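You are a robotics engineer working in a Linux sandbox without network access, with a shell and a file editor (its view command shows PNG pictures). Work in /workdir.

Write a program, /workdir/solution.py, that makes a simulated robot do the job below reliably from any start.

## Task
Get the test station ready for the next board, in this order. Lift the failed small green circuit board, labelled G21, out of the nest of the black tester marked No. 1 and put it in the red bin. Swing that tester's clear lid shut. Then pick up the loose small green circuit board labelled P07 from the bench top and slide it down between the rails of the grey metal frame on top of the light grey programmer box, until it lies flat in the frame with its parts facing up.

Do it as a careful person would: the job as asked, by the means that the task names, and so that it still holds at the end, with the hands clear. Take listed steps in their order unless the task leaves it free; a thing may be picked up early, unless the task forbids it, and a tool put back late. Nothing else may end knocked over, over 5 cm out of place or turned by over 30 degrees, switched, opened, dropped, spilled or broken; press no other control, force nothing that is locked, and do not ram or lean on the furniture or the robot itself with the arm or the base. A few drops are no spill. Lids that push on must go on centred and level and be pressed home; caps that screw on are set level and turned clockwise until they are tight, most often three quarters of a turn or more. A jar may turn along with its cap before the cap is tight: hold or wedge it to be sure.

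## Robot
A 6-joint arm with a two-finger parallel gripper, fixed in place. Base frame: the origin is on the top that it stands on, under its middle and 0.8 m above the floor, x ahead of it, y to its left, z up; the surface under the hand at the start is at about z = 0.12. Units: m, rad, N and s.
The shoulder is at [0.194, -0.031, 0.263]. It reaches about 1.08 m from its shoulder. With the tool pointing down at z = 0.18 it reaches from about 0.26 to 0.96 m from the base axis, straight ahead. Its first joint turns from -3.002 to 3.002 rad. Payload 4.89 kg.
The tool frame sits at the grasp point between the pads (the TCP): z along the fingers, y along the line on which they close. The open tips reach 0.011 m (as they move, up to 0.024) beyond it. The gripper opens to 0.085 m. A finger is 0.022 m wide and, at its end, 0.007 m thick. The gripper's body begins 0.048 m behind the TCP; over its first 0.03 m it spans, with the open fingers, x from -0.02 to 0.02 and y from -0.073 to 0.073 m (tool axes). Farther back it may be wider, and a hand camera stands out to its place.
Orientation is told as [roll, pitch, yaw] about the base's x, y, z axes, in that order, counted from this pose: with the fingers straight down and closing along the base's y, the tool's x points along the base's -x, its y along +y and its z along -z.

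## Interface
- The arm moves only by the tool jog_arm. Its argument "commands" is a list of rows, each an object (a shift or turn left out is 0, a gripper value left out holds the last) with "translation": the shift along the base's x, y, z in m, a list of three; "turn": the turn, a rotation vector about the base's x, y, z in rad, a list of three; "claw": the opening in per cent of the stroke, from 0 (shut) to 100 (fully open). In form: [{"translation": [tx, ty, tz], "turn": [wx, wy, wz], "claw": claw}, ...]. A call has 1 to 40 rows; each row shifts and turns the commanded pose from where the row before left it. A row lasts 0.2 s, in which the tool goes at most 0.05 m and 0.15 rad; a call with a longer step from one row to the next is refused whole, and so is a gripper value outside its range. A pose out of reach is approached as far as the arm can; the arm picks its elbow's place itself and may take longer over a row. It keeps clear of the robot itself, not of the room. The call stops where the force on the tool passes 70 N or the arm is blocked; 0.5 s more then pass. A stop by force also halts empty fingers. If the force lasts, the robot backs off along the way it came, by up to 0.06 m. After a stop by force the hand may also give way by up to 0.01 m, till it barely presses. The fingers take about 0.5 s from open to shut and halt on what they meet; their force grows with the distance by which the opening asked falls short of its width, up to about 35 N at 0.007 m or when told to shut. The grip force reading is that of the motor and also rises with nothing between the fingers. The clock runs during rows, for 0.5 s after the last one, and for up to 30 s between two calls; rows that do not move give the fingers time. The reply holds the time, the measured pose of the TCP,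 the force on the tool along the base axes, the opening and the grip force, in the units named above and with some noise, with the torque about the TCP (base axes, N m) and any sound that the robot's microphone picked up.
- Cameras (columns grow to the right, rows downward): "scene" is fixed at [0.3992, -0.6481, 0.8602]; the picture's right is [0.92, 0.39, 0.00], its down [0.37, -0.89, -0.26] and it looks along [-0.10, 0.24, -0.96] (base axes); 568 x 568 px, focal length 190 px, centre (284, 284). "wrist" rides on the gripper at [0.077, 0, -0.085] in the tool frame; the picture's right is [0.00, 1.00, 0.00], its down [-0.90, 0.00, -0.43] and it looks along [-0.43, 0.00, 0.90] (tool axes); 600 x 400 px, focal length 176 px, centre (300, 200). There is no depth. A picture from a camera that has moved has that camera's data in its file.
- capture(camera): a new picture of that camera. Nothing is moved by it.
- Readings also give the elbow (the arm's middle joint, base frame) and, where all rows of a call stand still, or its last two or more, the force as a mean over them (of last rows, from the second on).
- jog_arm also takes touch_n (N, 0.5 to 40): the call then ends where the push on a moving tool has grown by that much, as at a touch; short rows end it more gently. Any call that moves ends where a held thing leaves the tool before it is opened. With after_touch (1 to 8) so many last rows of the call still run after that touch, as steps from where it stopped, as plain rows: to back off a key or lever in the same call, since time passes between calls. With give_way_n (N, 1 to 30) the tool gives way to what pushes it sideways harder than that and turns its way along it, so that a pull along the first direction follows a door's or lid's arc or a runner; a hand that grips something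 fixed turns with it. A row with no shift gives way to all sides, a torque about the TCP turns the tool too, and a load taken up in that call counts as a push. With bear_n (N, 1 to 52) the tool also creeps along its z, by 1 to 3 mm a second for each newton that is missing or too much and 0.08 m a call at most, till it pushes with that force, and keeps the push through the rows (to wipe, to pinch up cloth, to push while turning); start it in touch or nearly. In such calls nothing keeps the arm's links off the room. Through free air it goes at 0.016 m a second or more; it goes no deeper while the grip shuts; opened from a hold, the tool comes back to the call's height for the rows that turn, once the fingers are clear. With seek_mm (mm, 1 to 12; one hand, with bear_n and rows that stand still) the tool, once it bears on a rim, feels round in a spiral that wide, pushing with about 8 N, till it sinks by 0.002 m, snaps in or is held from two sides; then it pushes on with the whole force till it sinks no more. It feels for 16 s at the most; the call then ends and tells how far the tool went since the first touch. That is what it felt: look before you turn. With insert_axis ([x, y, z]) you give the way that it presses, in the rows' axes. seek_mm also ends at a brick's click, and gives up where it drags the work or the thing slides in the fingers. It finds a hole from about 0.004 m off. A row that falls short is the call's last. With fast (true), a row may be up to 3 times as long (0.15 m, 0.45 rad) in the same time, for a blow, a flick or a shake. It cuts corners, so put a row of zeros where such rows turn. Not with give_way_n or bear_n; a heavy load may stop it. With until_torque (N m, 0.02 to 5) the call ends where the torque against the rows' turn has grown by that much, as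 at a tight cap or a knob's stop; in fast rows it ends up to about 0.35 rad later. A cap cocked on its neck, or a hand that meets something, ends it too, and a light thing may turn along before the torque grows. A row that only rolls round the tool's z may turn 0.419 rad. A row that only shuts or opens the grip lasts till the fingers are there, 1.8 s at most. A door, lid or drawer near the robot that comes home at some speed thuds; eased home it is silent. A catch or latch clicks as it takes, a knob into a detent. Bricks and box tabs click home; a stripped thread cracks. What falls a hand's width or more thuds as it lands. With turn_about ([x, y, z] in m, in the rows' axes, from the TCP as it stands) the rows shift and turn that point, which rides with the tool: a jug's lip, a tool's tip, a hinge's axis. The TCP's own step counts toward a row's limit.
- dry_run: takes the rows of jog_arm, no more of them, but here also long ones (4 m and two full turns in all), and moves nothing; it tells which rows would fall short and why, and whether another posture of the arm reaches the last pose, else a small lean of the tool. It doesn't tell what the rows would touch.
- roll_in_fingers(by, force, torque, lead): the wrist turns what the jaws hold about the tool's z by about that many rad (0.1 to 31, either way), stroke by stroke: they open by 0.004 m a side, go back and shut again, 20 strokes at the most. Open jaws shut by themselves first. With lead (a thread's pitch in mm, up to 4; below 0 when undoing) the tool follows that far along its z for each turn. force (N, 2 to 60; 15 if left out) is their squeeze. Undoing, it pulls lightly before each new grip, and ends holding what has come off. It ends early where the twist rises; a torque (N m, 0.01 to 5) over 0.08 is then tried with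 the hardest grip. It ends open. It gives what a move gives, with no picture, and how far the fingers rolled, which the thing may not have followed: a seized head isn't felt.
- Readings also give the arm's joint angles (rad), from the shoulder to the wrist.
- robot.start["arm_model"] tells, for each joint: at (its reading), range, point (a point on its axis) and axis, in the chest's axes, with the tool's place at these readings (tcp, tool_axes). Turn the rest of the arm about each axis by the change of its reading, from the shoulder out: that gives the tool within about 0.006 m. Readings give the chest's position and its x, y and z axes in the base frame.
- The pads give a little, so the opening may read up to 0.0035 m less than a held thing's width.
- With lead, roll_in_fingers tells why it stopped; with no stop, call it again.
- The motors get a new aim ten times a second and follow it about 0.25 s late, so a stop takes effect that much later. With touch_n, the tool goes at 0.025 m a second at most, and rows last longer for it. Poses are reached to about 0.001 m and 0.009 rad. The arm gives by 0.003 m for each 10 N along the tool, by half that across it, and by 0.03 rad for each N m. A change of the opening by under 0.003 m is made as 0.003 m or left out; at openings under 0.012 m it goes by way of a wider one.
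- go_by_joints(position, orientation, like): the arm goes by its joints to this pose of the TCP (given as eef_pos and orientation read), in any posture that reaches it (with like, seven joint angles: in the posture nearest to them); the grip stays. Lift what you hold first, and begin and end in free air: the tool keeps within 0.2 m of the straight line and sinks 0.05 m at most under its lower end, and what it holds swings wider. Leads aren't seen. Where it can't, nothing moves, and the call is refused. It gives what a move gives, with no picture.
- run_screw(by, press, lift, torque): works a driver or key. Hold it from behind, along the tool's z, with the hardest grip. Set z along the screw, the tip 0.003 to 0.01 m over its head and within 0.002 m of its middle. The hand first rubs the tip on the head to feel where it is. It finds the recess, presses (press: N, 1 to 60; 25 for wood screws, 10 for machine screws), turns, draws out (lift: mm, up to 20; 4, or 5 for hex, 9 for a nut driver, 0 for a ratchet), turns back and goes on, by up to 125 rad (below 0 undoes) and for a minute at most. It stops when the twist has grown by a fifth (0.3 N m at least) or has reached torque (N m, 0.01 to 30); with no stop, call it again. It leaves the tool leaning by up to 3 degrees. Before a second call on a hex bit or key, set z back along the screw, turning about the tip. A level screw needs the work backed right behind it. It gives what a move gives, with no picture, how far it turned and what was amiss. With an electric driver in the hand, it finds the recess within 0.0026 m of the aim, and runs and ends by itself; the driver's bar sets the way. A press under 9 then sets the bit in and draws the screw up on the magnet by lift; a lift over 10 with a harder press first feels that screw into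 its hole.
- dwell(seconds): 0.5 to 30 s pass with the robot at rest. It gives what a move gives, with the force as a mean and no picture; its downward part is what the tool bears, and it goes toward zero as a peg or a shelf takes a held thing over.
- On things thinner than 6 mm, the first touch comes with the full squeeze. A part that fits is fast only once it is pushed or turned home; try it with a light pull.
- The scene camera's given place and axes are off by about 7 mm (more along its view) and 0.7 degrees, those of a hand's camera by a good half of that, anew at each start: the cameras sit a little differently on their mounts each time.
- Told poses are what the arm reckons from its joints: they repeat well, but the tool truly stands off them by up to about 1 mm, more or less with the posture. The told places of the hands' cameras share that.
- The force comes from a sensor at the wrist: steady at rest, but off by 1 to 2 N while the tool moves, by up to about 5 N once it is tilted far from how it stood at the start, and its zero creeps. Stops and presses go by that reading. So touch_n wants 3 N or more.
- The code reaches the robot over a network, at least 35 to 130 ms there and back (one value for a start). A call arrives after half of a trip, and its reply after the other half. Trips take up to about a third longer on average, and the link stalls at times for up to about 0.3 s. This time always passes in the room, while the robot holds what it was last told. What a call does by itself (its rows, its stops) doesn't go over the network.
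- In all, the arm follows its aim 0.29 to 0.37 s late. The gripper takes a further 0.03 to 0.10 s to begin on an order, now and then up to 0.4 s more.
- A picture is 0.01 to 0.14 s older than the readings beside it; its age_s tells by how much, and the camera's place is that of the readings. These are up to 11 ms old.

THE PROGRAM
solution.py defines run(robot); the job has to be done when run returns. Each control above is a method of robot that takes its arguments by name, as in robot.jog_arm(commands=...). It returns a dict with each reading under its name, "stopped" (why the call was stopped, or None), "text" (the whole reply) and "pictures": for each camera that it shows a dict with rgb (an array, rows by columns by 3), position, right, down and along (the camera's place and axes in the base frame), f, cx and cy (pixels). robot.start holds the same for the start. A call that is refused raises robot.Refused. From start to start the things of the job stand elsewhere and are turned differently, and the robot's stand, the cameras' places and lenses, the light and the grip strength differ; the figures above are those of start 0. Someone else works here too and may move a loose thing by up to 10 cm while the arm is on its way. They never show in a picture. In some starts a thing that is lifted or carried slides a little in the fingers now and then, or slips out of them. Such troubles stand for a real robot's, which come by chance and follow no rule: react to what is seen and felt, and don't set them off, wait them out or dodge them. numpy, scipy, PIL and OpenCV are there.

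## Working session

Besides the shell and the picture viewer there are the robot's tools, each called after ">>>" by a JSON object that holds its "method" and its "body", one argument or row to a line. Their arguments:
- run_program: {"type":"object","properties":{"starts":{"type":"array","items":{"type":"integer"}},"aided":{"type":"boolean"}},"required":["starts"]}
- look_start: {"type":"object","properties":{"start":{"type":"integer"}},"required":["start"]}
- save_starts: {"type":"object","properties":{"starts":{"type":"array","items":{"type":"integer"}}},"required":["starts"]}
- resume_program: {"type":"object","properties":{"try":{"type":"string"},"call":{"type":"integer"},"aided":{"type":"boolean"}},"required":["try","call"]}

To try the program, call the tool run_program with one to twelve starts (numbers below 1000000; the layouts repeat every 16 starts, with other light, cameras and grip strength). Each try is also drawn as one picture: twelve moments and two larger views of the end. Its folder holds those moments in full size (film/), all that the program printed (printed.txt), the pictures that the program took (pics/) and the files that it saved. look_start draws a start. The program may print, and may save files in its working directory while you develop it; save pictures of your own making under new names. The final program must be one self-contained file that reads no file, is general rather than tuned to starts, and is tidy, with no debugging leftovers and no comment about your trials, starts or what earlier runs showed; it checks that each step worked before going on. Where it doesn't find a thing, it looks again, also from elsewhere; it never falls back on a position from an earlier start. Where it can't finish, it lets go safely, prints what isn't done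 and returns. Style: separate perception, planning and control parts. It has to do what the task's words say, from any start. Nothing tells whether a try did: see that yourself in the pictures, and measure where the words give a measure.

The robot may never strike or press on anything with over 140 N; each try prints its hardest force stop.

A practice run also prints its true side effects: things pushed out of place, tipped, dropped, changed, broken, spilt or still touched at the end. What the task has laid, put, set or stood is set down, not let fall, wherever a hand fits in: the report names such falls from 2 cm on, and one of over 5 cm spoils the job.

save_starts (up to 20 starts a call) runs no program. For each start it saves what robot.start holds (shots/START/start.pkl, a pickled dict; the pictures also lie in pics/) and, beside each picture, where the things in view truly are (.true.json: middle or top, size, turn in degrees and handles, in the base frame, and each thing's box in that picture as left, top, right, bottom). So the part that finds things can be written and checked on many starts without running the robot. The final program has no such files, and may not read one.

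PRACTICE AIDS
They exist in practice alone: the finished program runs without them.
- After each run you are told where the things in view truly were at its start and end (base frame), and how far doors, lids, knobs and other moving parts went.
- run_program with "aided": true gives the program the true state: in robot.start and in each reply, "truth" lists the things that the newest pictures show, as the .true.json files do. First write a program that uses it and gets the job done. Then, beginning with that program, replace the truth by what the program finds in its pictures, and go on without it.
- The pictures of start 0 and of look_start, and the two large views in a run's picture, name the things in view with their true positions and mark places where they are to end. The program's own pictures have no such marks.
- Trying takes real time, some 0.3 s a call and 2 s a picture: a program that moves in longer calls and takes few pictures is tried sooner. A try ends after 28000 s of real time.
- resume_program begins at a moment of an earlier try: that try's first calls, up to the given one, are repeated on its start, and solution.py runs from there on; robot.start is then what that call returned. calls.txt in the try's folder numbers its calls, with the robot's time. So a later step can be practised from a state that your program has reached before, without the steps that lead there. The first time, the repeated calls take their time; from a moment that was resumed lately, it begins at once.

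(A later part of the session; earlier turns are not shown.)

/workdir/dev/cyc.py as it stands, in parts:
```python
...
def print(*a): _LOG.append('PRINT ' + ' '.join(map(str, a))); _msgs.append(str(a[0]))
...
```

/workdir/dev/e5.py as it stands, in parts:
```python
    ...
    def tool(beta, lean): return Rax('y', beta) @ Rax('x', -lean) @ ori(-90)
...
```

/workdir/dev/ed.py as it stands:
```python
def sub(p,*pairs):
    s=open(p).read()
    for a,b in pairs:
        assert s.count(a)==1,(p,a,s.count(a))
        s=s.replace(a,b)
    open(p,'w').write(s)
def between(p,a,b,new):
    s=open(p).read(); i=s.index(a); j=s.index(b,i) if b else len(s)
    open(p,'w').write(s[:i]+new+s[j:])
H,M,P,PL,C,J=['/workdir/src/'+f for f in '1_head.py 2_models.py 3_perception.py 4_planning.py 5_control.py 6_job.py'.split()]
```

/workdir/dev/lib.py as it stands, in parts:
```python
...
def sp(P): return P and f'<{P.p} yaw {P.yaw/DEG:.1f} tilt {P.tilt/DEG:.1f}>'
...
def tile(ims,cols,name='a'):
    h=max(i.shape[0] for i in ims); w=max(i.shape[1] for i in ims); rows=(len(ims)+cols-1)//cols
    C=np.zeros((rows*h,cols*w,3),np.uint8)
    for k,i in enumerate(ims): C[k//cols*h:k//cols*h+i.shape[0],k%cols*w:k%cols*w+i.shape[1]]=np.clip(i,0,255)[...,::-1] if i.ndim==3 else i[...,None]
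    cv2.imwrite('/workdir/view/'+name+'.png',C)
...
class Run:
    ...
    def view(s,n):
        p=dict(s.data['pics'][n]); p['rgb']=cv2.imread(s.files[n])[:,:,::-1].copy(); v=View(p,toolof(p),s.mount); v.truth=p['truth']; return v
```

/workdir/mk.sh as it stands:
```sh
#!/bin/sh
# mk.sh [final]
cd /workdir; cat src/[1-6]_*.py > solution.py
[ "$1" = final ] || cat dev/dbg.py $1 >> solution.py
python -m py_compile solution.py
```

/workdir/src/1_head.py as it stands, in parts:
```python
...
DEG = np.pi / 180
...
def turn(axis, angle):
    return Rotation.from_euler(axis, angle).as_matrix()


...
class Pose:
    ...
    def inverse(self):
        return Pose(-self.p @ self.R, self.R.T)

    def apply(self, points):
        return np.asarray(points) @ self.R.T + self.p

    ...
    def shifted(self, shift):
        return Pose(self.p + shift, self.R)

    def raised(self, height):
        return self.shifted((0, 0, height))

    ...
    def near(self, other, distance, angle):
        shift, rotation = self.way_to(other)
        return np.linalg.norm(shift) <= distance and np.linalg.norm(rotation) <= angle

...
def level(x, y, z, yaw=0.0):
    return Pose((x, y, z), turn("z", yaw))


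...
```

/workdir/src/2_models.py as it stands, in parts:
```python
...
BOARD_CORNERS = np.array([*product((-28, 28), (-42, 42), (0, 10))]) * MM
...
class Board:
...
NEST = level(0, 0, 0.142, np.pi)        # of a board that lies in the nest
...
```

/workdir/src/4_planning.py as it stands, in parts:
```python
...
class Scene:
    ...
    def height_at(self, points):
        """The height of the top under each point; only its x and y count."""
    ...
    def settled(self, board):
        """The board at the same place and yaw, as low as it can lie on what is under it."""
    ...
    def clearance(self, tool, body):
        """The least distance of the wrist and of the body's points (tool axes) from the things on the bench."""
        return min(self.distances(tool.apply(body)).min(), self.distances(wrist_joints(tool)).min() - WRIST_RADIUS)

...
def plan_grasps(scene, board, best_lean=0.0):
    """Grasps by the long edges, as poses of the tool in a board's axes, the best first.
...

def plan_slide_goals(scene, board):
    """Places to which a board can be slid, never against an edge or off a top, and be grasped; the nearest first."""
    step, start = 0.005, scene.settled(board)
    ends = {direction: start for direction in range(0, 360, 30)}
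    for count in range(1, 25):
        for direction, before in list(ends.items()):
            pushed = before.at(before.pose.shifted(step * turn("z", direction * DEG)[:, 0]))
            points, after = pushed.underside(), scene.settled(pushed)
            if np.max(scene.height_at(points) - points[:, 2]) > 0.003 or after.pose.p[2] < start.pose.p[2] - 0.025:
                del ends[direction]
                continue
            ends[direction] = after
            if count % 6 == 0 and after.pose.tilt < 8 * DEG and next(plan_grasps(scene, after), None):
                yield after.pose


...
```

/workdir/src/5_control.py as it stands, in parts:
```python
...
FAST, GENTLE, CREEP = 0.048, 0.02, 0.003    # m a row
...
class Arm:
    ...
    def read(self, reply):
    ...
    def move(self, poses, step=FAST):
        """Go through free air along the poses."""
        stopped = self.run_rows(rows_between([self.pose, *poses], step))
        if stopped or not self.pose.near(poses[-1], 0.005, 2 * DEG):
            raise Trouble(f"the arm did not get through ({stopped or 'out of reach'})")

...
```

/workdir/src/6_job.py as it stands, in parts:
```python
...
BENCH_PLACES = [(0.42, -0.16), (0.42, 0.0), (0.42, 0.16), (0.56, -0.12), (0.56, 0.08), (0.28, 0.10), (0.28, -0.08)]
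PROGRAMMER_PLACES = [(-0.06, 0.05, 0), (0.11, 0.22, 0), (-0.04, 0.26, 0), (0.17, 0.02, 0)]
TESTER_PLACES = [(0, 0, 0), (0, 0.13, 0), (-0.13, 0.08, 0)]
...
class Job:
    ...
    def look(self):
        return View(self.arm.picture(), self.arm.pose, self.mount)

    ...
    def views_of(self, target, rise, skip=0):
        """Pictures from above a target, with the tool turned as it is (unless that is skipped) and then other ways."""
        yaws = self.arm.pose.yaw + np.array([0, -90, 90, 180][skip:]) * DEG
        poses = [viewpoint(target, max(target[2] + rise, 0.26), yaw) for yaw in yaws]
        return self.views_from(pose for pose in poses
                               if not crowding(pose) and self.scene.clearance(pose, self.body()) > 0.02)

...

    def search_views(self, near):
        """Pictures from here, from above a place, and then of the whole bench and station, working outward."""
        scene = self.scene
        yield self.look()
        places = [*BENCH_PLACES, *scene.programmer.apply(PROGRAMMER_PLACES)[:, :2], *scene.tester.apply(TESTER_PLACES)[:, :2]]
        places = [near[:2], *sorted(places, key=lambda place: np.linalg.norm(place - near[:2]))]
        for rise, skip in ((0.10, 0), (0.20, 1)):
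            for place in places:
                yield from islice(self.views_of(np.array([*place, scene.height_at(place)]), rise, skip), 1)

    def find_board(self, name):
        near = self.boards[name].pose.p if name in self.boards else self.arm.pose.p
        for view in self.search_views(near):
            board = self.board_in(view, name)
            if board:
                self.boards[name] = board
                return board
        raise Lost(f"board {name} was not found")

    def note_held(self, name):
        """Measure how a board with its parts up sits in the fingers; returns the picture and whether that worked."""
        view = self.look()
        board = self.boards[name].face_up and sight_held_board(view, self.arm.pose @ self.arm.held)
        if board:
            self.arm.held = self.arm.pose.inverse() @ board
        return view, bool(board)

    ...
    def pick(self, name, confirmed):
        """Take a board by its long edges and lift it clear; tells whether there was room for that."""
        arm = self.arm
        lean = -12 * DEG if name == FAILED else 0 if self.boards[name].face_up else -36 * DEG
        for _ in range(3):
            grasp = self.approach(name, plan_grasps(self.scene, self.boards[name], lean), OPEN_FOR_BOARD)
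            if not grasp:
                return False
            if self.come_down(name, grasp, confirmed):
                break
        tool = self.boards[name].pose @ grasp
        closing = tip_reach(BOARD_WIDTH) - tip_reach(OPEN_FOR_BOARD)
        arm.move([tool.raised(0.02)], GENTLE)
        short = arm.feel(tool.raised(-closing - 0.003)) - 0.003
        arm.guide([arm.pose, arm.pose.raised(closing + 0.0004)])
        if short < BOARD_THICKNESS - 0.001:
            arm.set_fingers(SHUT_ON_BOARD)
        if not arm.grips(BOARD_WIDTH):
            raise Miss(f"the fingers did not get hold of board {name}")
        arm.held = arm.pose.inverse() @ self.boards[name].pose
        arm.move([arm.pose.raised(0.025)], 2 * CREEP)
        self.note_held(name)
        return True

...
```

```bash
cd /workdir && grep -v "> None$" runs/021_start33/log.txt | sed -n '1,135p' | cut -c1-190
```

```text
  #1 pic c [0.173, -0.78, 0.127] -110.0 164 r [0.455, -0.003, 0.063] -38.0  c [0.305, -0.236, 0.005] -87.0 
  #2 pic c [0.173, -0.78, 0.127] -110.0 164 r [0.455, -0.003, 0.063] -38.0  c [0.305, -0.236, 0.005] -87.0 
  #4 t=62.9 n=5 [0.1259, -0.6089, 0.2998] [0, 0, -90] F[0.0, -0.1, 0.1] op 0.0608 
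  #5 pic c [0.173, -0.78, 0.127] -110.0 164 r [0.455, -0.003, 0.063] -38.0  c [0.305, -0.236, 0.005] -87.0 
  #7 t=66.9 n=5 [0.1414, -0.528, 0.2998] [0, 0, -90] F[0.3, -0.9, 0.2] op 0.0608 
  #8 pic c [0.173, -0.78, 0.127] -110.0 164 r [0.455, -0.003, 0.063] -38.0  c [0.305, -0.236, 0.005] -87.0 
  #10 t=72.1 n=7 [0.064, -0.7121, 0.2606] [0, 0, -90] F[0.1, -0.3, 0.5] op 0.0608 
  #11 pic c [0.173, -0.78, 0.127] -110.0 164 r [0.455, -0.003, 0.063] -38.0  c [0.305, -0.236, 0.005] -87.0 
  #13 t=76.8 n=6 [0.0651, -0.8424, 0.2595] [0, 0, -90] F[-0.4, -0.4, 0.6] op 0.0608 
  #14 pic c [0.173, -0.78, 0.127] -110.0 164 r [0.455, -0.003, 0.063] -38.0  c [0.305, -0.236, 0.005] -87.0 
sight_board(B<0.1673 -0.7781 0.1210 yaw 63.0 tilt 0.0>) -> B<0.1656 -0.7792 0.1264 yaw 70.0 tilt 12.6>
find_board(G21) -> B<0.1656 -0.7792 0.1264 yaw 70.0 tilt 12.6>
pick(G21) -> False
  #16 t=81.8 n=1 [0.0649, -0.8424, 0.2593] [0, 0, -90] F[0.0, 0.0, 0.2] op 0.0 
  #17 t=85.2 n=14 [0.1716, -0.7981, 0.2165] [0, 0, 0] F[-0.4, -0.6, 0.2] op 0.0 
  #18 t=86.5 n=3 [0.1706, -0.7969, 0.1762] [0, 0, 0] F[-0.6, -0.2, 1.0] op 0.0 
  #19 t=88.8 n=11 [0.1708, -0.798, 0.1592] [0, 0, 0] F[-0.1, -0.2, 1.8] op 0.0 stopped in row 9: the force on the tool changed by as much as was asked; the commanded pose now lies on the row
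feel(<0.1711 -0.7976 0.1461 yaw 0.0 tilt 180.0>) -> 0.0131
  #20 t=91.7 n=11 [0.1417, -0.7976, 0.1601] [0, 0, 0] F[3.6, -1.3, 5.2] op 0.0 
  #21 t=92.9 n=3 [0.1409, -0.7974, 0.2181] [0, 0, 0] F[-0.3, -0.5, 0.1] op 0.0 
  #22 pic c [0.163, -0.777, 0.13] -111.0 164 r [0.455, -0.003, 0.063] -38.0  c [0.305, -0.236, 0.005] -87.0 
  #24 t=96.8 n=4 [0.2, -0.7797, 0.2601] [0, 0, 0] F[-0.1, -0.2, 0.3] op 0.0 
  #25 pic c [0.163, -0.777, 0.13] -111.0 164 r [0.455, -0.003, 0.063] -38.0  c [0.305, -0.236, 0.005] -87.0 
  #27 t=101.1 n=4 [0.1301, -0.7784, 0.2604] [0, 0, 0] F[-0.1, -0.6, 0.4] op 0.0 
  #28 pic c [0.163, -0.777, 0.13] -111.0 164 r [0.455, -0.003, 0.063] -38.0  c [0.305, -0.236, 0.005] -87.0 
  #30 t=105.6 n=6 [0.1273, -0.648, 0.2602] [0, 0, 0] F[0.2, -0.7, 0.9] op 0.0 
  #31 pic c [0.163, -0.777, 0.13] -111.0 164 r [0.455, -0.003, 0.063] -38.0  c [0.305, -0.236, 0.005] -87.0 
  #33 t=110.0 n=6 [-0.0014, -0.699, 0.2596] [0, 0, 0] F[-0.2, -1.2, -0.3] op 0.0 
  #34 pic c [0.163, -0.777, 0.13] -111.0 164 r [0.455, -0.003, 0.063] -38.0  c [0.305, -0.236, 0.005] -87.0 
  #36 t=115.3 n=10 [0.2089, -0.4608, 0.2998] [0, 0, 0] F[0.0, 0.1, 0.5] op 0.0 
  #37 pic c [0.163, -0.777, 0.13] -111.0 164 r [0.455, -0.003, 0.063] -38.0  c [0.305, -0.236, 0.005] -87.0 
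  #39 t=120.2 n=8 [0.432, -0.492, 0.2601] [0, 0, 0] F[-0.1, -1.5, 0.3] op 0.0 
  #40 pic c [0.163, -0.777, 0.13] -111.0 164 r [0.455, -0.003, 0.063] -38.0  c [0.305, -0.236, 0.005] -87.0 
sight_board(F<0.3048 -0.2347 0.0000 yaw -90.0 tilt 0.0>) -> F<0.3052 -0.2363 -0.0000 yaw -87.6 tilt 0.0>
read_label(<0.3052 -0.2363 -0.0000 yaw -87.6 tilt 0.0>, [G21, P07]) -> P07
  #42 t=124.9 n=8 [0.3626, -0.2908, 0.2601] [0, 0, 0] F[0.3, -0.8, 0.6] op 0.0 
  #43 pic c [0.163, -0.777, 0.13] -111.0 164 r [0.455, -0.003, 0.063] -38.0  c [0.305, -0.236, 0.005] -87.0 
sight_board(F<0.3069 -0.2369 0.0000 yaw -90.0 tilt 0.0>) -> F<0.3056 -0.2361 -0.0000 yaw -87.7 tilt 0.0>
read_label(<0.3056 -0.2361 -0.0000 yaw -87.7 tilt 0.0>, [G21, P07]) -> P07
  #45 t=131.2 n=14 [0.1613, -0.3032, 0.2598] [0, 0, -90] F[0.6, -0.2, 0.2] op 0.0 
  #46 pic c [0.163, -0.777, 0.13] -111.0 164 r [0.455, -0.003, 0.063] -38.0  c [0.305, -0.236, 0.005] -87.0 
sight_board(F<0.3052 -0.2355 0.0000 yaw -90.0 tilt 0.0>) -> F<0.3044 -0.2354 -0.0000 yaw -87.4 tilt 0.0>
read_label(<0.3044 -0.2354 -0.0000 yaw -87.4 tilt 0.0>, [G21, P07]) -> P07
  #48 t=136.0 n=9 [0.4201, -0.2103, 0.2603] [0, 0, -90] F[-0.7, -0.6, 0.2] op 0.0 
  #49 pic c [0.163, -0.777, 0.13] -111.0 164 r [0.455, -0.003, 0.063] -38.0  c [0.305, -0.236, 0.005] -87.0 
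sight_board(F<0.3054 -0.2359 0.0000 yaw -90.0 tilt 0.0>) -> F<0.3049 -0.2358 0.0000 yaw -87.5 tilt 0.0>
read_label(<0.3049 -0.2358 0.0000 yaw -87.5 tilt 0.0>, [G21, P07]) -> P07
  #51 t=140.3 n=6 [0.5596, -0.1713, 0.2595] [0, 0, -90] F[0.1, -0.7, 0.2] op 0.0 
  #52 pic c [0.163, -0.777, 0.13] -111.0 164 r [0.455, -0.003, 0.063] -38.0  c [0.305, -0.236, 0.005] -87.0 
  #54 t=144.7 n=7 [0.4199, -0.0517, 0.2599] [0, 0, -90] F[-0.1, -1.1, 0.5] op 0.0 
  #55 pic c [0.163, -0.777, 0.13] -111.0 164 r [0.455, -0.003, 0.063] -38.0  c [0.305, -0.236, 0.005] -87.0 
  #57 t=149.1 n=7 [0.5603, 0.0299, 0.2598] [0, 0, -90] F[-0.6, -0.7, 0.7] op 0.0 
  #58 pic c [0.163, -0.777, 0.13] -111.0 164 r [0.455, -0.003, 0.063] -38.0  c [0.305, -0.236, 0.005] -87.0 
  #60 t=154.2 n=7 [0.4193, 0.1079, 0.2608] [0, 0, -90] F[0.2, -0.7, 0.1] op 0.0 
  #61 pic c [0.163, -0.777, 0.13] -111.0 164 r [0.455, -0.003, 0.063] -38.0  c [0.305, -0.236, 0.005] -87.0 
  #63 t=164.9 n=38 [0.0789, -0.7792, 0.3319] [0, 0, -180] F[0.4, -0.6, 0.1] op 0.0 
  #64 pic c [0.163, -0.777, 0.13] -111.0 164 r [0.455, -0.003, 0.063] -38.0  c [0.305, -0.236, 0.005] -87.0 
sight_board(B<0.1356 -0.7792 0.1320 yaw 63.6 tilt 0.0>) -> B<0.1575 -0.7757 0.1282 yaw 69.8 tilt 12.4>
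find_board(G21) -> B<0.1575 -0.7757 0.1282 yaw 69.8 tilt 12.4>
  #66 t=167.1 n=1 [0.0792, -0.7792, 0.3321] [0, 0, -180] F[0.3, -0.7, 0.4] op 0.0672 
  #67 t=172.1 n=22 [0.154, -0.7734, 0.3314] [-4, -6, -19] F[-0.3, -0.4, 0.5] op 0.0672 
  #68 t=174.0 n=6 [0.1549, -0.7717, 0.2114] [-4, -6, -19] F[0.2, -1.2, 0.2] op 0.0672 
  #69 pic c [0.163, -0.777, 0.13] -111.0 164 r [0.455, -0.003, 0.063] -38.0  c [0.305, -0.236, 0.005] -87.0 
pick RAISED board G21 is not where it was seen
PRINT G21: board G21 is not where it was seen
  #70 t=175.5 n=3 [0.155, -0.772, 0.2613] [-4, -6, -19] F[-0.2, -1.0, -0.2] op 0.0672 
  #71 pic c [0.163, -0.777, 0.13] -111.0 164 r [0.455, -0.003, 0.063] -38.0  c [0.305, -0.236, 0.005] -87.0 
  #73 t=181.9 n=15 [0.1365, -0.8356, 0.2604] [0, 0, -109] F[0.0, -0.1, -0.4] op 0.0672 
  #74 pic c [0.163, -0.777, 0.13] -111.0 164 r [0.455, -0.003, 0.063] -38.0  c [0.305, -0.236, 0.005] -87.0 
sight_board(B<0.1575 -0.7757 0.1282 yaw 69.8 tilt 12.4>) -> B<0.1583 -0.7752 0.1280 yaw 68.8 tilt 12.9>
find_board(G21) -> B<0.1583 -0.7752 0.1280 yaw 68.8 tilt 12.9>
  #76 t=183.7 n=1 [0.1366, -0.8355, 0.2606] [0, 0, -109] F[-0.2, 0.1, -0.1] op 0.0672 
  #77 t=187.6 n=16 [0.1557, -0.772, 0.2114] [-5, -6, -20] F[-0.4, -0.9, 0.3] op 0.0672 
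  #78 t=188.4 n=1 [0.1558, -0.772, 0.2114] [-5, -6, -20] F[-0.3, -0.8, 0.4] op 0.0672 
  #79 pic c [0.163, -0.777, 0.13] -111.0 164 r [0.455, -0.003, 0.063] -38.0  c [0.305, -0.236, 0.005] -87.0 
  #80 t=189.8 n=2 [0.1557, -0.7721, 0.1716] [-5, -6, -20] F[-0.1, -0.6, 0.7] op 0.0672 
  #81 pic c [0.163, -0.777, 0.13] -111.0 164 r [0.455, -0.003, 0.063] -38.0  c [0.305, -0.236, 0.005] -87.0 
  #82 t=190.9 n=1 [0.1558, -0.772, 0.1714] [-5, -6, -20] F[0.4, -0.7, 0.8] op 0.0672 
  #83 t=193.3 n=9 [0.1558, -0.7728, 0.1456] [-5, -6, -20] F[-0.2, -1.2, 0.7] op 0.0672 
feel(<0.1558 -0.7722 0.1458 yaw -20.2 tilt 172.3>) -> 0.0006
  #84 t=194.2 n=1 [0.1557, -0.7729, 0.1487] [-5, -6, -20] F[-0.4, -0.8, 0.5] op 0.0672 
  #85 t=195.8 n=1 [0.1557, -0.773, 0.1491] [-5, -6, -20] F[0.1, -1.3, 0.1] op 0.056 
  #86 t=197.5 n=5 [0.1552, -0.7723, 0.1726] [-5, -6, -20] F[-1.1, -0.2, -5.4] op 0.056 
  #87 pic c [0.162, -0.778, 0.152] -109.0 153 r [0.455, -0.003, 0.063] -38.0  c [0.305, -0.236, 0.005] -87.0 
pick(G21) -> True
  #89 t=199.8 n=8 [0.0756, -0.6688, 0.2144] [-5, -6, -20] F[-0.1, -0.5, 0.5] op 0.0491 stopped in row 8: the held thing left the tool; the commanded pose is now the measured one
put_in_bin RAISED the board slipped out of the fingers
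PRINT G21: the board slipped out of the fingers
  #90 t=200.7 n=1 [0.0756, -0.6683, 0.2183] [-5, -6, -20] F[0.3, -1.0, 0.1] op 0.0491 
  #91 t=201.7 n=1 [0.0756, -0.6683, 0.2183] [-5, -6, -20] F[-0.1, -1.2, -0.1] op 0.0612 
  #92 t=203.0 n=3 [0.0757, -0.6685, 0.2685] [-5, -6, -20] F[0.3, -0.5, -0.3] op 0.0612 
  #93 pic c [0.055, -0.633, 0.129] -125.0 174 r [0.455, -0.003, 0.063] -38.0  c [0.305, -0.236, 0.005] -87.0 
sight_board(B<0.0536 -0.6339 0.1210 yaw 54.0 tilt 0.0>) -> B<0.0518 -0.6342 0.1274 yaw 56.7 tilt 9.1>
find_board(G21) -> B<0.0518 -0.6342 0.1274 yaw 56.7 tilt 9.1>
  #95 t=207.0 n=1 [0.0757, -0.6685, 0.2682] [-5, -6, -20] F[0.3, -0.6, -0.3] op 0.0672 
  #96 t=209.5 n=9 [0.088, -0.6553, 0.2141] [-8, 24, -37] F[0.5, -0.2, 1.4] op 0.0672 
  #97 t=210.3 n=1 [0.0876, -0.6543, 0.2142] [-8, 24, -37] F[0.5, -0.2, 1.5] op 0.0672 
  #98 pic c [0.055, -0.633, 0.129] -125.0 174 r [0.455, -0.003, 0.063] -38.0  c [0.305, -0.236, 0.005] -87.0 
sight_board(B<0.0518 -0.6342 0.1274 yaw 56.7 tilt 9.1>) -> B<0.0534 -0.6337 0.1274 yaw 57.4 tilt 9.1>
  #99 t=211.6 n=2 [0.0906, -0.6534, 0.1744] [-8, 24, -36] F[0.3, -0.4, 1.5] op 0.0672 
  #100 pic c [0.055, -0.633, 0.129] -125.0 174 r [0.455, -0.003, 0.063] -38.0  c [0.305, -0.236, 0.005] -87.0 
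sight_board(B<0.0534 -0.6337 0.1274 yaw 57.4 tilt 9.1>) -> B<0.0513 -0.6325 0.1274 yaw 58.1 tilt 9.5>
  #101 t=212.7 n=1 [0.0887, -0.6525, 0.1731] [-9, 25, -36] F[0.7, -0.6, 1.8] op 0.0672 
  #102 t=215.2 n=9 [0.0881, -0.6513, 0.1476] [-10, 25, -37] F[0.6, -0.1, 2.3] op 0.0672 
feel(<0.0887 -0.6519 0.1476 yaw -32.6 tilt 153.4>) -> 0.0008
  #103 t=216.1 n=1 [0.0885, -0.6514, 0.1513] [-10, 25, -37] F[0.2, 0.2, 1.6] op 0.0672 
  #104 t=217.8 n=1 [0.0885, -0.6513, 0.1514] [-10, 25, -37] F[0.6, 0.4, 1.5] op 0.0564 
  #105 t=219.4 n=5 [0.0885, -0.6512, 0.1761] [-10, 25, -37] F[0.9, -0.1, 1.0] op 0.0564 
  #106 pic c [0.054, -0.632, 0.154] -125.0 174 r [0.455, -0.003, 0.063] -38.0  c [0.305, -0.236, 0.005] -87.0 
pick(G21) -> True
  #108 t=221.3 n=5 [0.0753, -0.6685, 0.17] [-10, 25, -37] F[0.1, -0.1, 1.4] op 0.0564 
  #110 t=224.3 n=11 [0.1419, -0.4352, 0.2647] [-10, 25, -37] F[0.5, -0.3, 1.4] op 0.056 
  #112 t=230.6 n=27 [0.4468, -0.0341, 0.2121] [0, 8, -38] F[-0.5, -0.8, 1.1] op 0.056 
  #113 pic c [0.427, -0.018, 0.173] -126.0 147 r [0.455, -0.003, 0.063] -38.0  c [0.305, -0.236, 0.005] -87.0 
find_bin(131, <0.4539 -0.0040 0.0000 yaw -37.9 tilt 0.0>) -> <0.4539 -0.0040 0.0000 yaw -37.9 tilt 0.0>
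  #114 t=237.5 n=26 [0.4468, -0.0341, 0.0669] [0, 8, -38] F[-0.2, -0.2, 0.4] op 0.056 stopped in row 26: the force on the tool changed by as much as was asked; the commanded pose now lies on
feel(<0.4468 -0.0333 0.0567 yaw -37.9 tilt 172.0>, 0.0060) -> 0.0102
  #115 t=238.5 n=1 [0.4468, -0.0341, 0.0669] [0, 8, -38] F[0.3, -0.2, 1.0] op 0.0668 
  #116 t=240.8 n=8 [0.4457, -0.034, 0.223] [0, 8, -38] F[-0.2, -0.6, 0.6] op 0.0668 
  #117 pic c [0.429, -0.021, 0.009] -134.0 174 r [0.455, -0.003, 0.063] -38.0  c [0.305, -0.236, 0.005] -87.0 
find_bin(218, <0.4539 -0.0040 0.0000 yaw -37.9 tilt 0.0>) -> <0.4539 -0.0040 0.0000 yaw -37.9 tilt 0.0>
  #118 pic c [0.429, -0.021, 0.009] -134.0 174 r [0.455, -0.003, 0.063] -38.0  c [0.305, -0.236, 0.005] -87.0 
sight_board(B<0.4211 -0.0147 0.0040 yaw 52.1 tilt 0.0>) -> B<0.4258 -0.0192 0.0040 yaw 47.1 tilt 0.0>
find_board(G21) -> B<0.4258 -0.0192 0.0040 yaw 47.1 tilt 0.0>
  #119 t=242.5 n=1 [0.4461, -0.034, 0.2228] [0, 8, -38] F[-0.3, -0.3, 0.5] op 0.0241 
  #121 t=248.5 n=26 [0.3659, -0.747, 0.3046] [-32, -17, -80] F[0.8, -0.1, 1.4] op 0.0241 
  #122 t=252.4 n=14 [0.3281, -0.7737, 0.2406] [-31, -17, -80] F[1.2, -1.0, 1.0] op 0.0241 
feel(<0.3279 -0.7739 0.2398 yaw -90.0 tilt 144.5>, 0.0060) -> 0.0009
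  #123 t=253.5 n=1 [0.3274, -0.7735, 0.241] [-31, -18, -80] F[-1.8, -1.8, 3.4] op 0.0081 
take_handle(2.2340) -> True
  #124 t=260.3 n=31 [0.0228, -0.7737, 0.2255] [0, -20, -90] F[-1.3, -3.4, -2.9] op 0.0075 
  #125 t=261.2 n=1 [0.0217, -0.7736, 0.2237] [0, -20, -90] F[-0.5, -5.1, -2.5] op 0.0075 
  #126 t=262.1 n=1 [0.0214, -0.7737, 0.2231] [0, -20, -90] F[0.3, -4.5, -0.6] op 0.0075 
  #127 t=262.9 n=1 [0.021, -0.7736, 0.222] [0, -20, -90] F[2.9, -2.4, 1.0] op 0.0075 
  #128 t=263.8 n=1 [0.0206, -0.7736, 0.2203] [0, -20, -90] F[2.6, -2.7, 1.2] op 0.0075 
```

```bash
cd /workdir && cat > /tmp/e.py <<'E'
exec(open('/workdir/dev/ed.py').read())
sub(PL,("def plan_slide_goals(",'''def plan_lift(scene, tool, held):
    """Tool poses that lift a board straight up, or else first draw it out from under what is over it."""
    def room(poses):
        return min(scene.clearance(pose, held.apply(BOARD_CORNERS)) for pose in poses[1:])

    straight = [tool.raised(height) for height in (0.005, 0.02, 0.025)]
    if room(straight) > 0:
        return straight[-1:]
    return max(([tool.shifted(turn("z", direction * DEG) @ (out, 0, up)) for out, up in ((0, 0.008), (0.025, 0.018), (0.025, 0.03))]
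                for direction in range(0, 360, 45)), key=room)


def plan_slide_goals('''))
sub(J,("        arm.move([arm.pose.raised(0.025)], 2 * CREEP)\n        self.note_held(name)","        arm.move(plan_lift(self.scene, arm.pose, arm.held), 2 * CREEP)\n        self.note_held(name)"))
between(J,"    def search_views(self, near):","    def find_board(",
'''    def search_views(self, near):
        """Pictures from here, from all sides above a place, and then of the bench and station, working outward."""
        def on_top(place):
            return np.array([*place[:2], scene.height_at(place)])

        scene = self.scene
        yield self.look()
        yield from self.views_of(on_top(near), 0.10)
        places = [*BENCH_PLACES, *scene.programmer.apply(PROGRAMMER_PLACES), *scene.tester.apply(TESTER_PLACES)]
        places.sort(key=lambda place: np.linalg.norm(place[:2] - near[:2]))
        for rise, skip in ((0.10, 0), (0.20, 1), (0.10, 2)):
            for place in places:
                yield from islice(self.views_of(on_top(place), rise, skip), 1)

''')
E
python /tmp/e.py; cat > /tmp/v.py <<'E'
exec(open('/workdir/dev/lib.py').read())
r=Run('020_start33'); sc=r.scene
for b in (Board(level(0.1583,-0.7752,0.128,68.8*DEG),False),Board(sc.tester@NEST),Board(level(0.3,-0.236,0,1))):
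    b=sc.settled(b) if not b.face_up else b
    g=next(plan_grasps(sc,b,-12*DEG)); t=b.pose@g; print([sp(p) for p in [t]+plan_lift(sc,t,g.inverse())])
E
python /tmp/v.py; cp dev/cyc.py dev/cycP.py; echo 'def _run(robot): _cycles(robot, NEXT, 7, 3, 34)' >> dev/cycP.py;  cp dev/cyc.py dev/cycG.py; echo 'def _run(robot): _cycles(robot, FAILED, 7, 3, 14)' >> dev/cycG.py; ./mk.sh dev/cycP.py
```

```text
['<[ 0.1542 -0.7714  0.1521] yaw -21.2 tilt 167.0>', '<[ 0.1542 -0.7714  0.1601] yaw -21.2 tilt 167.0>', '<[ 0.1292 -0.7714  0.1701] yaw -21.2 tilt 167.0>', '<[ 0.1292 -0.7714  0.1821] yaw -21.2 tilt 167.0>']
['<[ 0.0652 -0.758   0.1638] yaw -90.0 tilt 168.0>', '<[ 0.0652 -0.758   0.1888] yaw -90.0 tilt 168.0>']
['<[ 0.3169 -0.2469  0.0218] yaw 147.3 tilt 168.0>', '<[ 0.3169 -0.2469  0.0468] yaw 147.3 tilt 168.0>']
```

>>> {"method": "run_program", "body": {
  "starts": [35,36,37,38],
  "aided": true
}}

```text
start 35: the program ran to its end; ended at 515 s after 472 calls; force stops 0; side effects: board p was dropped, not set down; picture: runs/022_start35/film.png
truly, at the start (base frame, m): circuit board middle [0.164, -0.778, 0.147], turned 180.0 degrees; reject bin middle [0.362, 0.022, 0.063], turned 132.0 degrees; far tester lid middle [0.35, -0.777, 0.202], turned to 128.0 degrees (shut 0.0, open 128.0); circuit board middle [0.405, -0.171, 0.005], turned 120.0 degrees; programmer nest top [0.301, -0.512, 0.204], turned -90.0 degrees
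truly, at the end (base frame, m): circuit board middle [0.164, -0.778, 0.147], turned 180.0 degrees; reject bin middle [0.362, 0.022, 0.063], turned 132.0 degrees; far tester lid middle [0.35, -0.777, 0.202], turned to 128.0 degrees (shut 0.0, open 128.0); circuit board middle [0.406, -0.172, 0.005], turned 120.0 degrees; programmer nest top [0.301, -0.512, 0.204], turned -90.0 degrees; thing middle [0.425, -0.373, 0.028], turned 180.0 degrees; thing middle [0.48, -0.373, 0.028], turned 180.0 degrees; thing middle [0.535, -0.373, 0.028], turned 180.0 degrees
truly, parts that move: far tester lid turns from 0 (shut) to 128 (open) degrees: 128 at the start, 128 to 128 on the way, 128 at the end; far tester probe nest slides from 0 (shut) to 4 (open) mm: -0 at the start, -0 to -0 on the way, -0 at the end; turner jaw switch turns from 0 (shut) to 90 (open) degrees: 0 at the start, 0 to 0 on the way, 0 at the end; far tester power switch turns from 0 (shut) to 90 (open) degrees: 90 at the start, 90 to 90 on the way, 90 at the end; tray clamp pad slides from 0 (shut) to 20 (open) mm: -0 at the start, -0 to -0 on the way, -0 at the end; near tester lid turns from 0 (shut) to 128 (open) degrees: 128 at the start, 128 to 128 on the way, 128 at the end; programmer power switch turns from 0 (shut) to 90 (open) degrees: 90 at the start, 90 to 90 on the way, 90 at the end; near tester probe nest slides from 0 (shut) to 4 (open) mm: -0 at the start, -0 to -0 on the way, -0 at the end
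#28 r22 [128, 346, 5] tilt 0 43c   ok
#71 r31 [108, 335, 5] tilt 0 61c   ok
#132 r30 [129, 358, 5] tilt 0 45c   ok
#177 r11 [115, 333, 5] tilt 0 41c   ok
#218 r31 [134, 357, 5] tilt 0 45c   ok
#263 r9 [111, 336, 5] tilt 0 39c   ok
#302 r34 [47, 253, 5] tilt 174 170c tt ['board P07 is not where it w'] ok

start 36: the program crashed; ended at 47 s after 33 calls; force stops 0; side effects: none; picture: runs/022_start36/film.png
truly, at the start (base frame, m): circuit board middle [0.114, -0.728, 0.147], turned 180.0 degrees; reject bin middle [0.308, 0.097, 0.063], turned 86.0 degrees; far tester lid middle [0.3, -0.727, 0.202], turned to 128.0 degrees (shut 0.0, open 128.0); circuit board middle [0.37, -0.241, 0.005], turned 180.0 degrees; programmer nest top [0.251, -0.462, 0.204], turned -90.0 degrees; turner head middle [-0.275, -0.566, 0.154], turned to 0.0 degrees (shut 0.0, open 180.0); far tester start button middle [-0.088, -0.772, 0.131], slid to -0.0 (shut 0.0, open 0.004); far tester reset button middle [-0.088, -0.818, 0.131], slid to -0.0 (shut 0.0, open 0.004); turner jaw middle [-0.292, -0.517, 0.155], slid to -0.0 (shut 0.0, open 0.009); far tester power switch middle [-0.024, -0.763, 0.136], turned to 90.0 degrees (shut 0.0, open 90.0)
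truly, at the end (base frame, m): circuit board middle [0.114, -0.728, 0.147], turned 180.0 degrees; reject bin middle [0.308, 0.097, 0.063], turned 86.0 degrees; far tester lid middle [0.3, -0.727, 0.202], turned to 128.0 degrees (shut 0.0, open 128.0); circuit board middle [0.37, -0.241, 0.005], turned 180.0 degrees; programmer nest top [0.251, -0.462, 0.204], turned -90.0 degrees; near tester lid middle [0.491, 0.363, 0.202], turned to 128.0 degrees (shut 0.0, open 128.0); near tester probe nest middle [0.316, 0.374, 0.129], slid to -0.0 (shut 0.0, open 0.004); near tester power switch middle [0.166, 0.327, 0.136], turned to 90.0 degrees (shut 0.0, open 90.0); near tester reset button middle [0.102, 0.272, 0.131], slid to -0.0 (shut 0.0, open 0.004); near tester start button middle [0.102, 0.318, 0.131], slid to -0.0 (shut 0.0, open 0.004); marker pen middle [0.54, 0.339, 0.009], turned -100.0 degrees
truly, parts that move: far tester lid turns from 0 (shut) to 128 (open) degrees: 128 at the start, 128 to 128 on the way, 128 at the end; turner head turns from 0 (shut) to 180 (open) degrees: 0 at the start, 0 to 0 on the way, 0 at the end; far tester start button slides from 0 (shut) to 4 (open) mm: -0 at the start, -0 to -0 on the way, -0 at the end; far tester reset button slides from 0 (shut) to 4 (open) mm: -0 at the start, -0 to -0 on the way, -0 at the end; turner jaw slides from 0 (shut) to 9 (open) mm: -0 at the start, -0 to -0 on the way, -0 at the end; far tester power switch turns from 0 (shut) to 90 (open) degrees: 90 at the start, 90 to 90 on the way, 90 at the end; programmer power switch turns from 0 (shut) to 90 (open) degrees: 90 at the start, 90 to 90 on the way, 90 at the end; near tester power switch turns from 0 (shut) to 90 (open) degrees: 90 at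 the start, 90 to 90 on the way, 90 at the end
Traceback (most recent call last):
  File "solution.py", line 1428, in run
    try: _run(_Spy(robot))
         ~~~~^^^^^^^^^^^^^
  File "solution.py", line 1486, in _run
    def _run(robot): _cycles(robot, NEXT, 7, 3, 34)
                     ~~~~~~~^^^^^^^^^^^^^^^^^^^^^^^
  File "solution.py", line 1463, in _cycles
    j = Job(robot); a = j.arm; j.survey(); j.scene.lid_shut = False
                               ~~~~~~~~^^
  File "solution.py", line 988, in survey
    self.find_programmer()
    ~~~~~~~~~~~~~~~~~~~~^^
  File "solution.py", line 1005, in find_programmer
    raise Trouble("the programmer was not found")
<run_path>.Trouble: the programmer was not found

start 37: the program ran to its end; ended at 384 s after 341 calls; force stops 0; side effects: board p was dropped, not set down; picture: runs/022_start37/film.png
truly, at the start (base frame, m): circuit board middle [0.114, -0.728, 0.147], turned 180.0 degrees; reject bin middle [0.505, 0.144, 0.063], turned -11.0 degrees; far tester lid middle [0.3, -0.727, 0.202], turned to 128.0 degrees (shut 0.0, open 128.0); circuit board middle [0.378, -0.146, 0.005], turned 153.0 degrees; programmer nest top [0.251, -0.462, 0.204], turned -90.0 degrees; far tester probe nest middle [0.125, -0.716, 0.129], slid to -0.0 (shut 0.0, open 0.004); tray clamp pad middle [0.232, -0.901, 0.439], slid to -0.0 (shut 0.0, open 0.02); far tester power switch middle [-0.024, -0.763, 0.136], turned to 90.0 degrees (shut 0.0, open 90.0); far tester start button middle [-0.088, -0.772, 0.131], slid to -0.0 (shut 0.0, open 0.004)
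truly, at the end (base frame, m): circuit board middle [0.114, -0.728, 0.147], turned 180.0 degrees; reject bin middle [0.505, 0.144, 0.063], turned -11.0 degrees; far tester lid middle [0.3, -0.727, 0.202], turned to 128.0 degrees (shut 0.0, open 128.0); circuit board middle [0.377, -0.147, 0.005], turned 153.0 degrees; programmer nest top [0.251, -0.462, 0.204], turned -90.0 degrees; thing middle [0.375, -0.322, 0.028], turned 180.0 degrees; thing middle [0.43, -0.322, 0.028], turned 180.0 degrees; thing middle [0.485, -0.322, 0.028], turned 180.0 degrees
truly, parts that move: far tester lid turns from 0 (shut) to 128 (open) degrees: 128 at the start, 128 to 128 on the way, 128 at the end; far tester probe nest slides from 0 (shut) to 4 (open) mm: -0 at the start, -0 to -0 on the way, -0 at the end; tray clamp pad slides from 0 (shut) to 20 (open) mm: -0 at the start, -0 to -0 on the way, -0 at the end; far tester power switch turns from 0 (shut) to 90 (open) degrees: 90 at the start, 90 to 90 on the way, 90 at the end; far tester start button slides from 0 (shut) to 4 (open) mm: -0 at the start, -0 to -0 on the way, -0 at the end; programmer power switch turns from 0 (shut) to 90 (open) degrees: 90 at the start, 90 to 90 on the way, 90 at the end; near tester lid turns from 0 (shut) to 128 (open) degrees: 128 at the start, 128 to 128 on the way, 128 at the end; near tester probe nest slides from 0 (shut) to 4 (open) mm: -0 at the start, -0 to -0 on the way, -0 at the end
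#28 r17 [148, 322, 5] tilt 0 56c   ok
#84 r26 [145, 335, 5] tilt 0 41c   ok
#125 r7 [130, 314, 5] tilt 0 39c   ok
#164 r25 [141, 315, 5] tilt 0 56c   ok
#220 r14 [144, 317, 5] tilt 0 39c   ok
#259 r32 [104, 355, 5] tilt 0 43c   ok
#302 r9 [133, 314, 5] tilt 0 39c   ok

start 38: the program ran to its end; ended at 146 s after 129 calls; force stops 0; side effects: none; picture: runs/022_start38/film.png
truly, at the start (base frame, m): circuit board middle [0.114, -0.778, 0.147], turned 180.0 degrees; reject bin middle [0.484, -0.047, 0.063], turned 51.0 degrees; far tester lid middle [0.3, -0.777, 0.202], turned to 128.0 degrees (shut 0.0, open 128.0); circuit board middle [0.387, -0.236, 0.005], turned -96.0 degrees; programmer nest top [0.251, -0.512, 0.204], turned -90.0 degrees; programmer power switch middle [0.235, -0.316, 0.103], turned to 90.0 degrees (shut 0.0, open 90.0)
truly, at the end (base frame, m): circuit board middle [0.114, -0.778, 0.147], turned 180.0 degrees; reject bin middle [0.484, -0.047, 0.063], turned 51.0 degrees; far tester lid middle [0.3, -0.777, 0.202], turned to 128.0 degrees (shut 0.0, open 128.0); circuit board middle [0.25, -0.511, 0.209], turned -90.0 degrees; programmer nest top [0.251, -0.512, 0.204], turned -90.0 degrees; far tester probe nest middle [0.125, -0.766, 0.129], slid to -0.0 (shut 0.0, open 0.004); thing middle [0.4, -0.772, 0.045], turned -180.0 degrees; far tester power switch middle [-0.024, -0.813, 0.136], turned to 90.0 degrees (shut 0.0, open 90.0); thing middle [0.569, -0.62, 0.042], turned 180.0 degrees
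truly, parts that move: far tester lid turns from 0 (shut) to 128 (open) degrees: 128 at the start, 128 to 128 on the way, 128 at the end; programmer power switch turns from 0 (shut) to 90 (open) degrees: 90 at the start, 90 to 90 on the way, 90 at the end; far tester probe nest slides from 0 (shut) to 4 (open) mm: -0 at the start, -0 to -0 on the way, -0 at the end; turner jaw switch turns from 0 (shut) to 90 (open) degrees: 0 at the start, 0 to 0 on the way, 0 at the end; far tester power switch turns from 0 (shut) to 90 (open) degrees: 90 at the start, 90 to 90 on the way, 90 at the end; tray clamp pad slides from 0 (shut) to 20 (open) mm: -0 at the start, -0 to -0 on the way, -0 at the end; near tester lid turns from 0 (shut) to 128 (open) degrees: 128 at the start, 128 to 128 on the way, 128 at the end; far tester start button slides from 0 (shut) to 4 (open) mm: -0 at the start, -0 to -0 on the way, -0 at the end
#28 r6 [135, 277, 5] tilt 0 39c   ok
#67 r3 [136, 278, 5] tilt 0 36c   ok
#103 r34 [-1, 1, 209] tilt 0 26c   arrived
```

```bash
cd /workdir && cut -c1-170 runs/022_start36/log.txt; cat > /tmp/v.py <<'E'
exec(open('/workdir/dev/lib.py').read())
r=Run('022_start36'); print(r.ids, r.scene)
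ims=[]
for n in r.ids[1:10]:
    v=r.view(n); ims.append(v.rgb)
tile(ims,3)
E
python /tmp/v.py
```

```text
  #1 pic c [0.114, -0.728, 0.147] 180.0  r [0.308, 0.097, 0.063] 86.0  c [0.37, -0.241, 0.005] 180.0 
  #2 dry n=17 would fall short: row 3, 4, 5, 6, 7, 8, 9, 10, 11, 12, 13, 14, 15, 16 (row 3: the arm would meet the robot's b
  #3 dry n=17 would fall short: row 1, 2, 3, 4, 5, 6, 7 (row 1: joint 3 at its end (1 is at the shoulder); short by 0.131 m 
  #4 dry n=32 would fall short: row 4, 5, 6, 7, 8, 9, 10, 11, 12, 13, 14, 15, 16, 17, 18, 19, 20, 21, 22, 23, 24, 25, 26, 27
  #5 dry n=32 would fall short: row 1, 2, 3, 4, 5, 6, 7, 8, 9, 10, 11, 12, 13, 24, 25, 26, 27, 28, 29, 30, 31, 32 (row 1: jo
  #6 dry n=14 would fall short: row 2, 3, 4, 5, 6, 7, 8, 9, 10, 11, 12, 13 (row 2: the arm would meet the robot's body; shor
  #7 dry n=14 would fall short: row 1, 2, 3, 4, 5 (row 1: joint 3 at its end (1 is at the shoulder); short by 0.131 m and 0.
  #8 dry n=32 would fall short: row 3, 4, 5, 6, 7, 8, 9, 10, 11, 12, 13, 14, 15, 16, 17, 18, 19, 20, 21, 22, 23, 24, 25, 26,
  #9 dry n=32 would fall short: row 1, 2, 3, 4, 5, 6, 7, 8, 9, 10, 11, 12, 25, 26, 27, 28, 29, 30, 31, 32 (row 1: joint 3 at
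  #10 dry n=21 would fall short: row 3, 4, 5, 6, 7, 8, 9, 10, 11, 12, 13, 14, 15, 16, 17, 18, 19, 20 (row 3: the arm would me
  #11 dry n=21 would fall short: row 1, 2, 3, 4, 5, 6 (row 1: joint 3 at its end (1 is at the shoulder); short by 0.131 m and
  #12 dry n=32 would fall short: row 4, 5, 6, 7, 8, 9, 10, 11, 12, 13, 14, 15, 16, 17, 18, 19, 20, 21, 22, 23, 24, 25, 26, 27
  #13 dry n=32 would fall short: row 1, 2, 3, 4, 5, 6, 7, 8, 9, 10, 23, 24, 25, 26, 27, 28, 29, 30, 31, 32 (row 1: joint 3 at
  #15 t=9.2 n=36 [0.4499, -0.1, 0.4506] [0, 0, 0] F[0.7, -0.2, -0.5] op 0.0851 
  #16 pic c [0.114, -0.728, 0.147] 180.0  r [0.308, 0.097, 0.063] 86.0  c [0.37, -0.241, 0.005] 180.0 
  #17 dry n=21 would fall short: row 19, 20, 21 (row 19: joint 6 at its end (1 is at the shoulder); short by 0.006 m and 0.07
  #18 dry n=21 would fall short: row 19, 20, 21 (row 19: joint 6 at its end (1 is at the shoulder); short by 0.006 m and 0.07
  #20 t=18.0 n=32 [0.2841, -0.0136, 0.2993] [0, 0, 150] F[0.3, -0.5, -0.1] op 0.0851 
  #21 pic c [0.114, -0.728, 0.147] 180.0  r [0.308, 0.097, 0.063] 86.0  c [0.37, -0.241, 0.005] 180.0 
sight_programmer(<0.3724 0.0397 0.0000 yaw 150.0 tilt 0.0>) -> None
  #22 dry n=5 would fall short: row 2, 3, 4 (row 2: joint 6 at its end (1 is at the shoulder); short by 0.012 m and 0.0 rad;
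  #23 dry n=5 would fall short: row 2, 3, 4, 5 (row 2: joint 6 at its end (1 is at the shoulder); short by 0.012 m and 0.0 r
  #25 t=28.7 n=40 [0.3374, 0.0206, 0.2992] [0, 0, 24] F[0.2, 0.2, -0.6] op 0.0851 
  #26 t=33.8 n=22 [0.3642, 0.0445, 0.2594] [0, 0, 150] F[0.1, 0.3, 0.0] op 0.0851 
  #27 pic c [0.114, -0.728, 0.147] 180.0  r [0.308, 0.097, 0.063] 86.0  c [0.37, -0.241, 0.005] 180.0 
sight_programmer(<0.3724 0.0397 0.0000 yaw 150.0 tilt 0.0>) -> None
  #29 t=41.4 n=25 [0.4146, -0.0078, 0.2803] [0, 0, -29] F[-0.1, 0.2, -0.7] op 0.0851 
  #30 pic c [0.114, -0.728, 0.147] 180.0  r [0.308, 0.097, 0.063] 86.0  c [0.37, -0.241, 0.005] 180.0 
sight_programmer(<0.3724 0.0397 0.0000 yaw 150.0 tilt 0.0>) -> None
  #32 t=46.8 n=14 [0.3819, 0.0576, 0.3004] [0, 0, 60] F[0.3, 0.0, -0.4] op 0.0851 
  #33 pic c [0.114, -0.728, 0.147] 180.0  r [0.308, 0.097, 0.063] 86.0  c [0.37, -0.241, 0.005] 180.0 
sight_programmer(<0.3724 0.0397 0.0000 yaw 150.0 tilt 0.0>) -> None
[1, 16, 21, 27, 30, 33] Scene(programmer=None, tester=None, bin=None, lid_shut=False)
```

View /workdir/view/a.png

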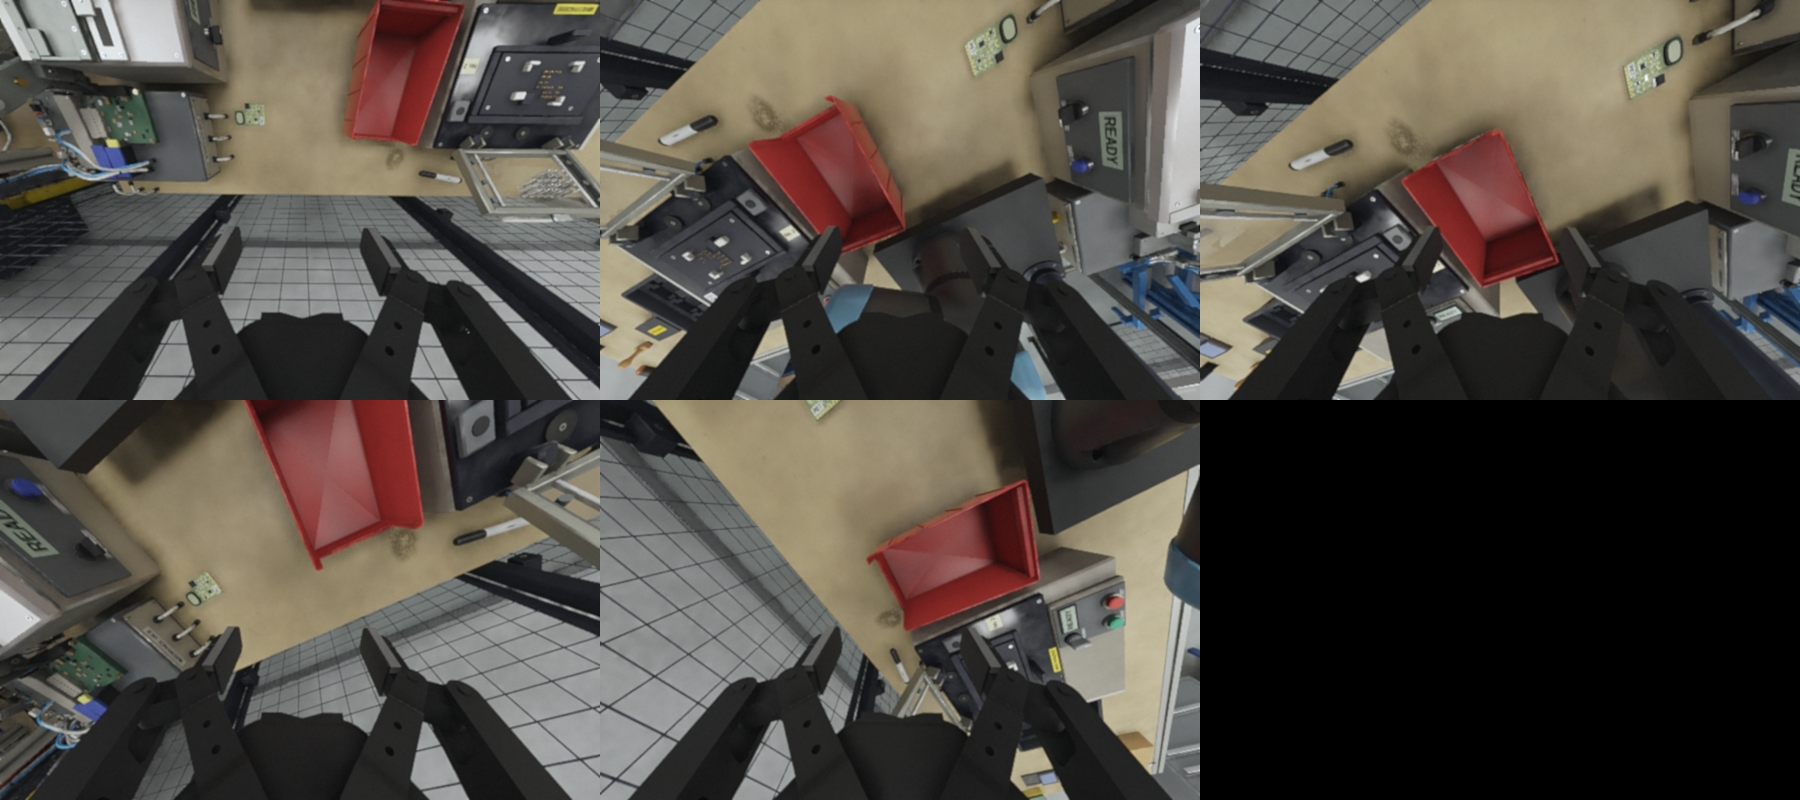

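>>> {"method": "save_starts", "body": {
  "starts": [36,40,41,42,43,44,45,46,47,48,49,50,51,52,53,54,55,56,57,58]
}}

```text
shots/36: start.pkl, pics/000_scene.true.json, pics/000_wrist.true.json
shots/40: start.pkl, pics/000_scene.true.json, pics/000_wrist.true.json
shots/41: start.pkl, pics/000_scene.true.json, pics/000_wrist.true.json
shots/42: start.pkl, pics/000_scene.true.json, pics/000_wrist.true.json
shots/43: start.pkl, pics/000_scene.true.json, pics/000_wrist.true.json
shots/44: start.pkl, pics/000_scene.true.json, pics/000_wrist.true.json
shots/45: start.pkl, pics/000_scene.true.json, pics/000_wrist.true.json
shots/46: start.pkl, pics/000_scene.true.json, pics/000_wrist.true.json
shots/47: start.pkl, pics/000_scene.true.json, pics/000_wrist.true.json
shots/48: start.pkl, pics/000_scene.true.json, pics/000_wrist.true.json
shots/49: start.pkl, pics/000_scene.true.json, pics/000_wrist.true.json
shots/50: start.pkl, pics/000_scene.true.json, pics/000_wrist.true.json
shots/51: start.pkl, pics/000_scene.true.json, pics/000_wrist.true.json
shots/52: start.pkl, pics/000_scene.true.json, pics/000_wrist.true.json
shots/53: start.pkl, pics/000_scene.true.json, pics/000_wrist.true.json
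shots/54: start.pkl, pics/000_scene.true.json, pics/000_wrist.true.json
shots/55: start.pkl, pics/000_scene.true.json, pics/000_wrist.true.json
shots/56: start.pkl, pics/000_scene.true.json, pics/000_wrist.true.json
shots/57: start.pkl, pics/000_scene.true.json, pics/000_wrist.true.json
shots/58: start.pkl, pics/000_scene.true.json, pics/000_wrist.true.json
```

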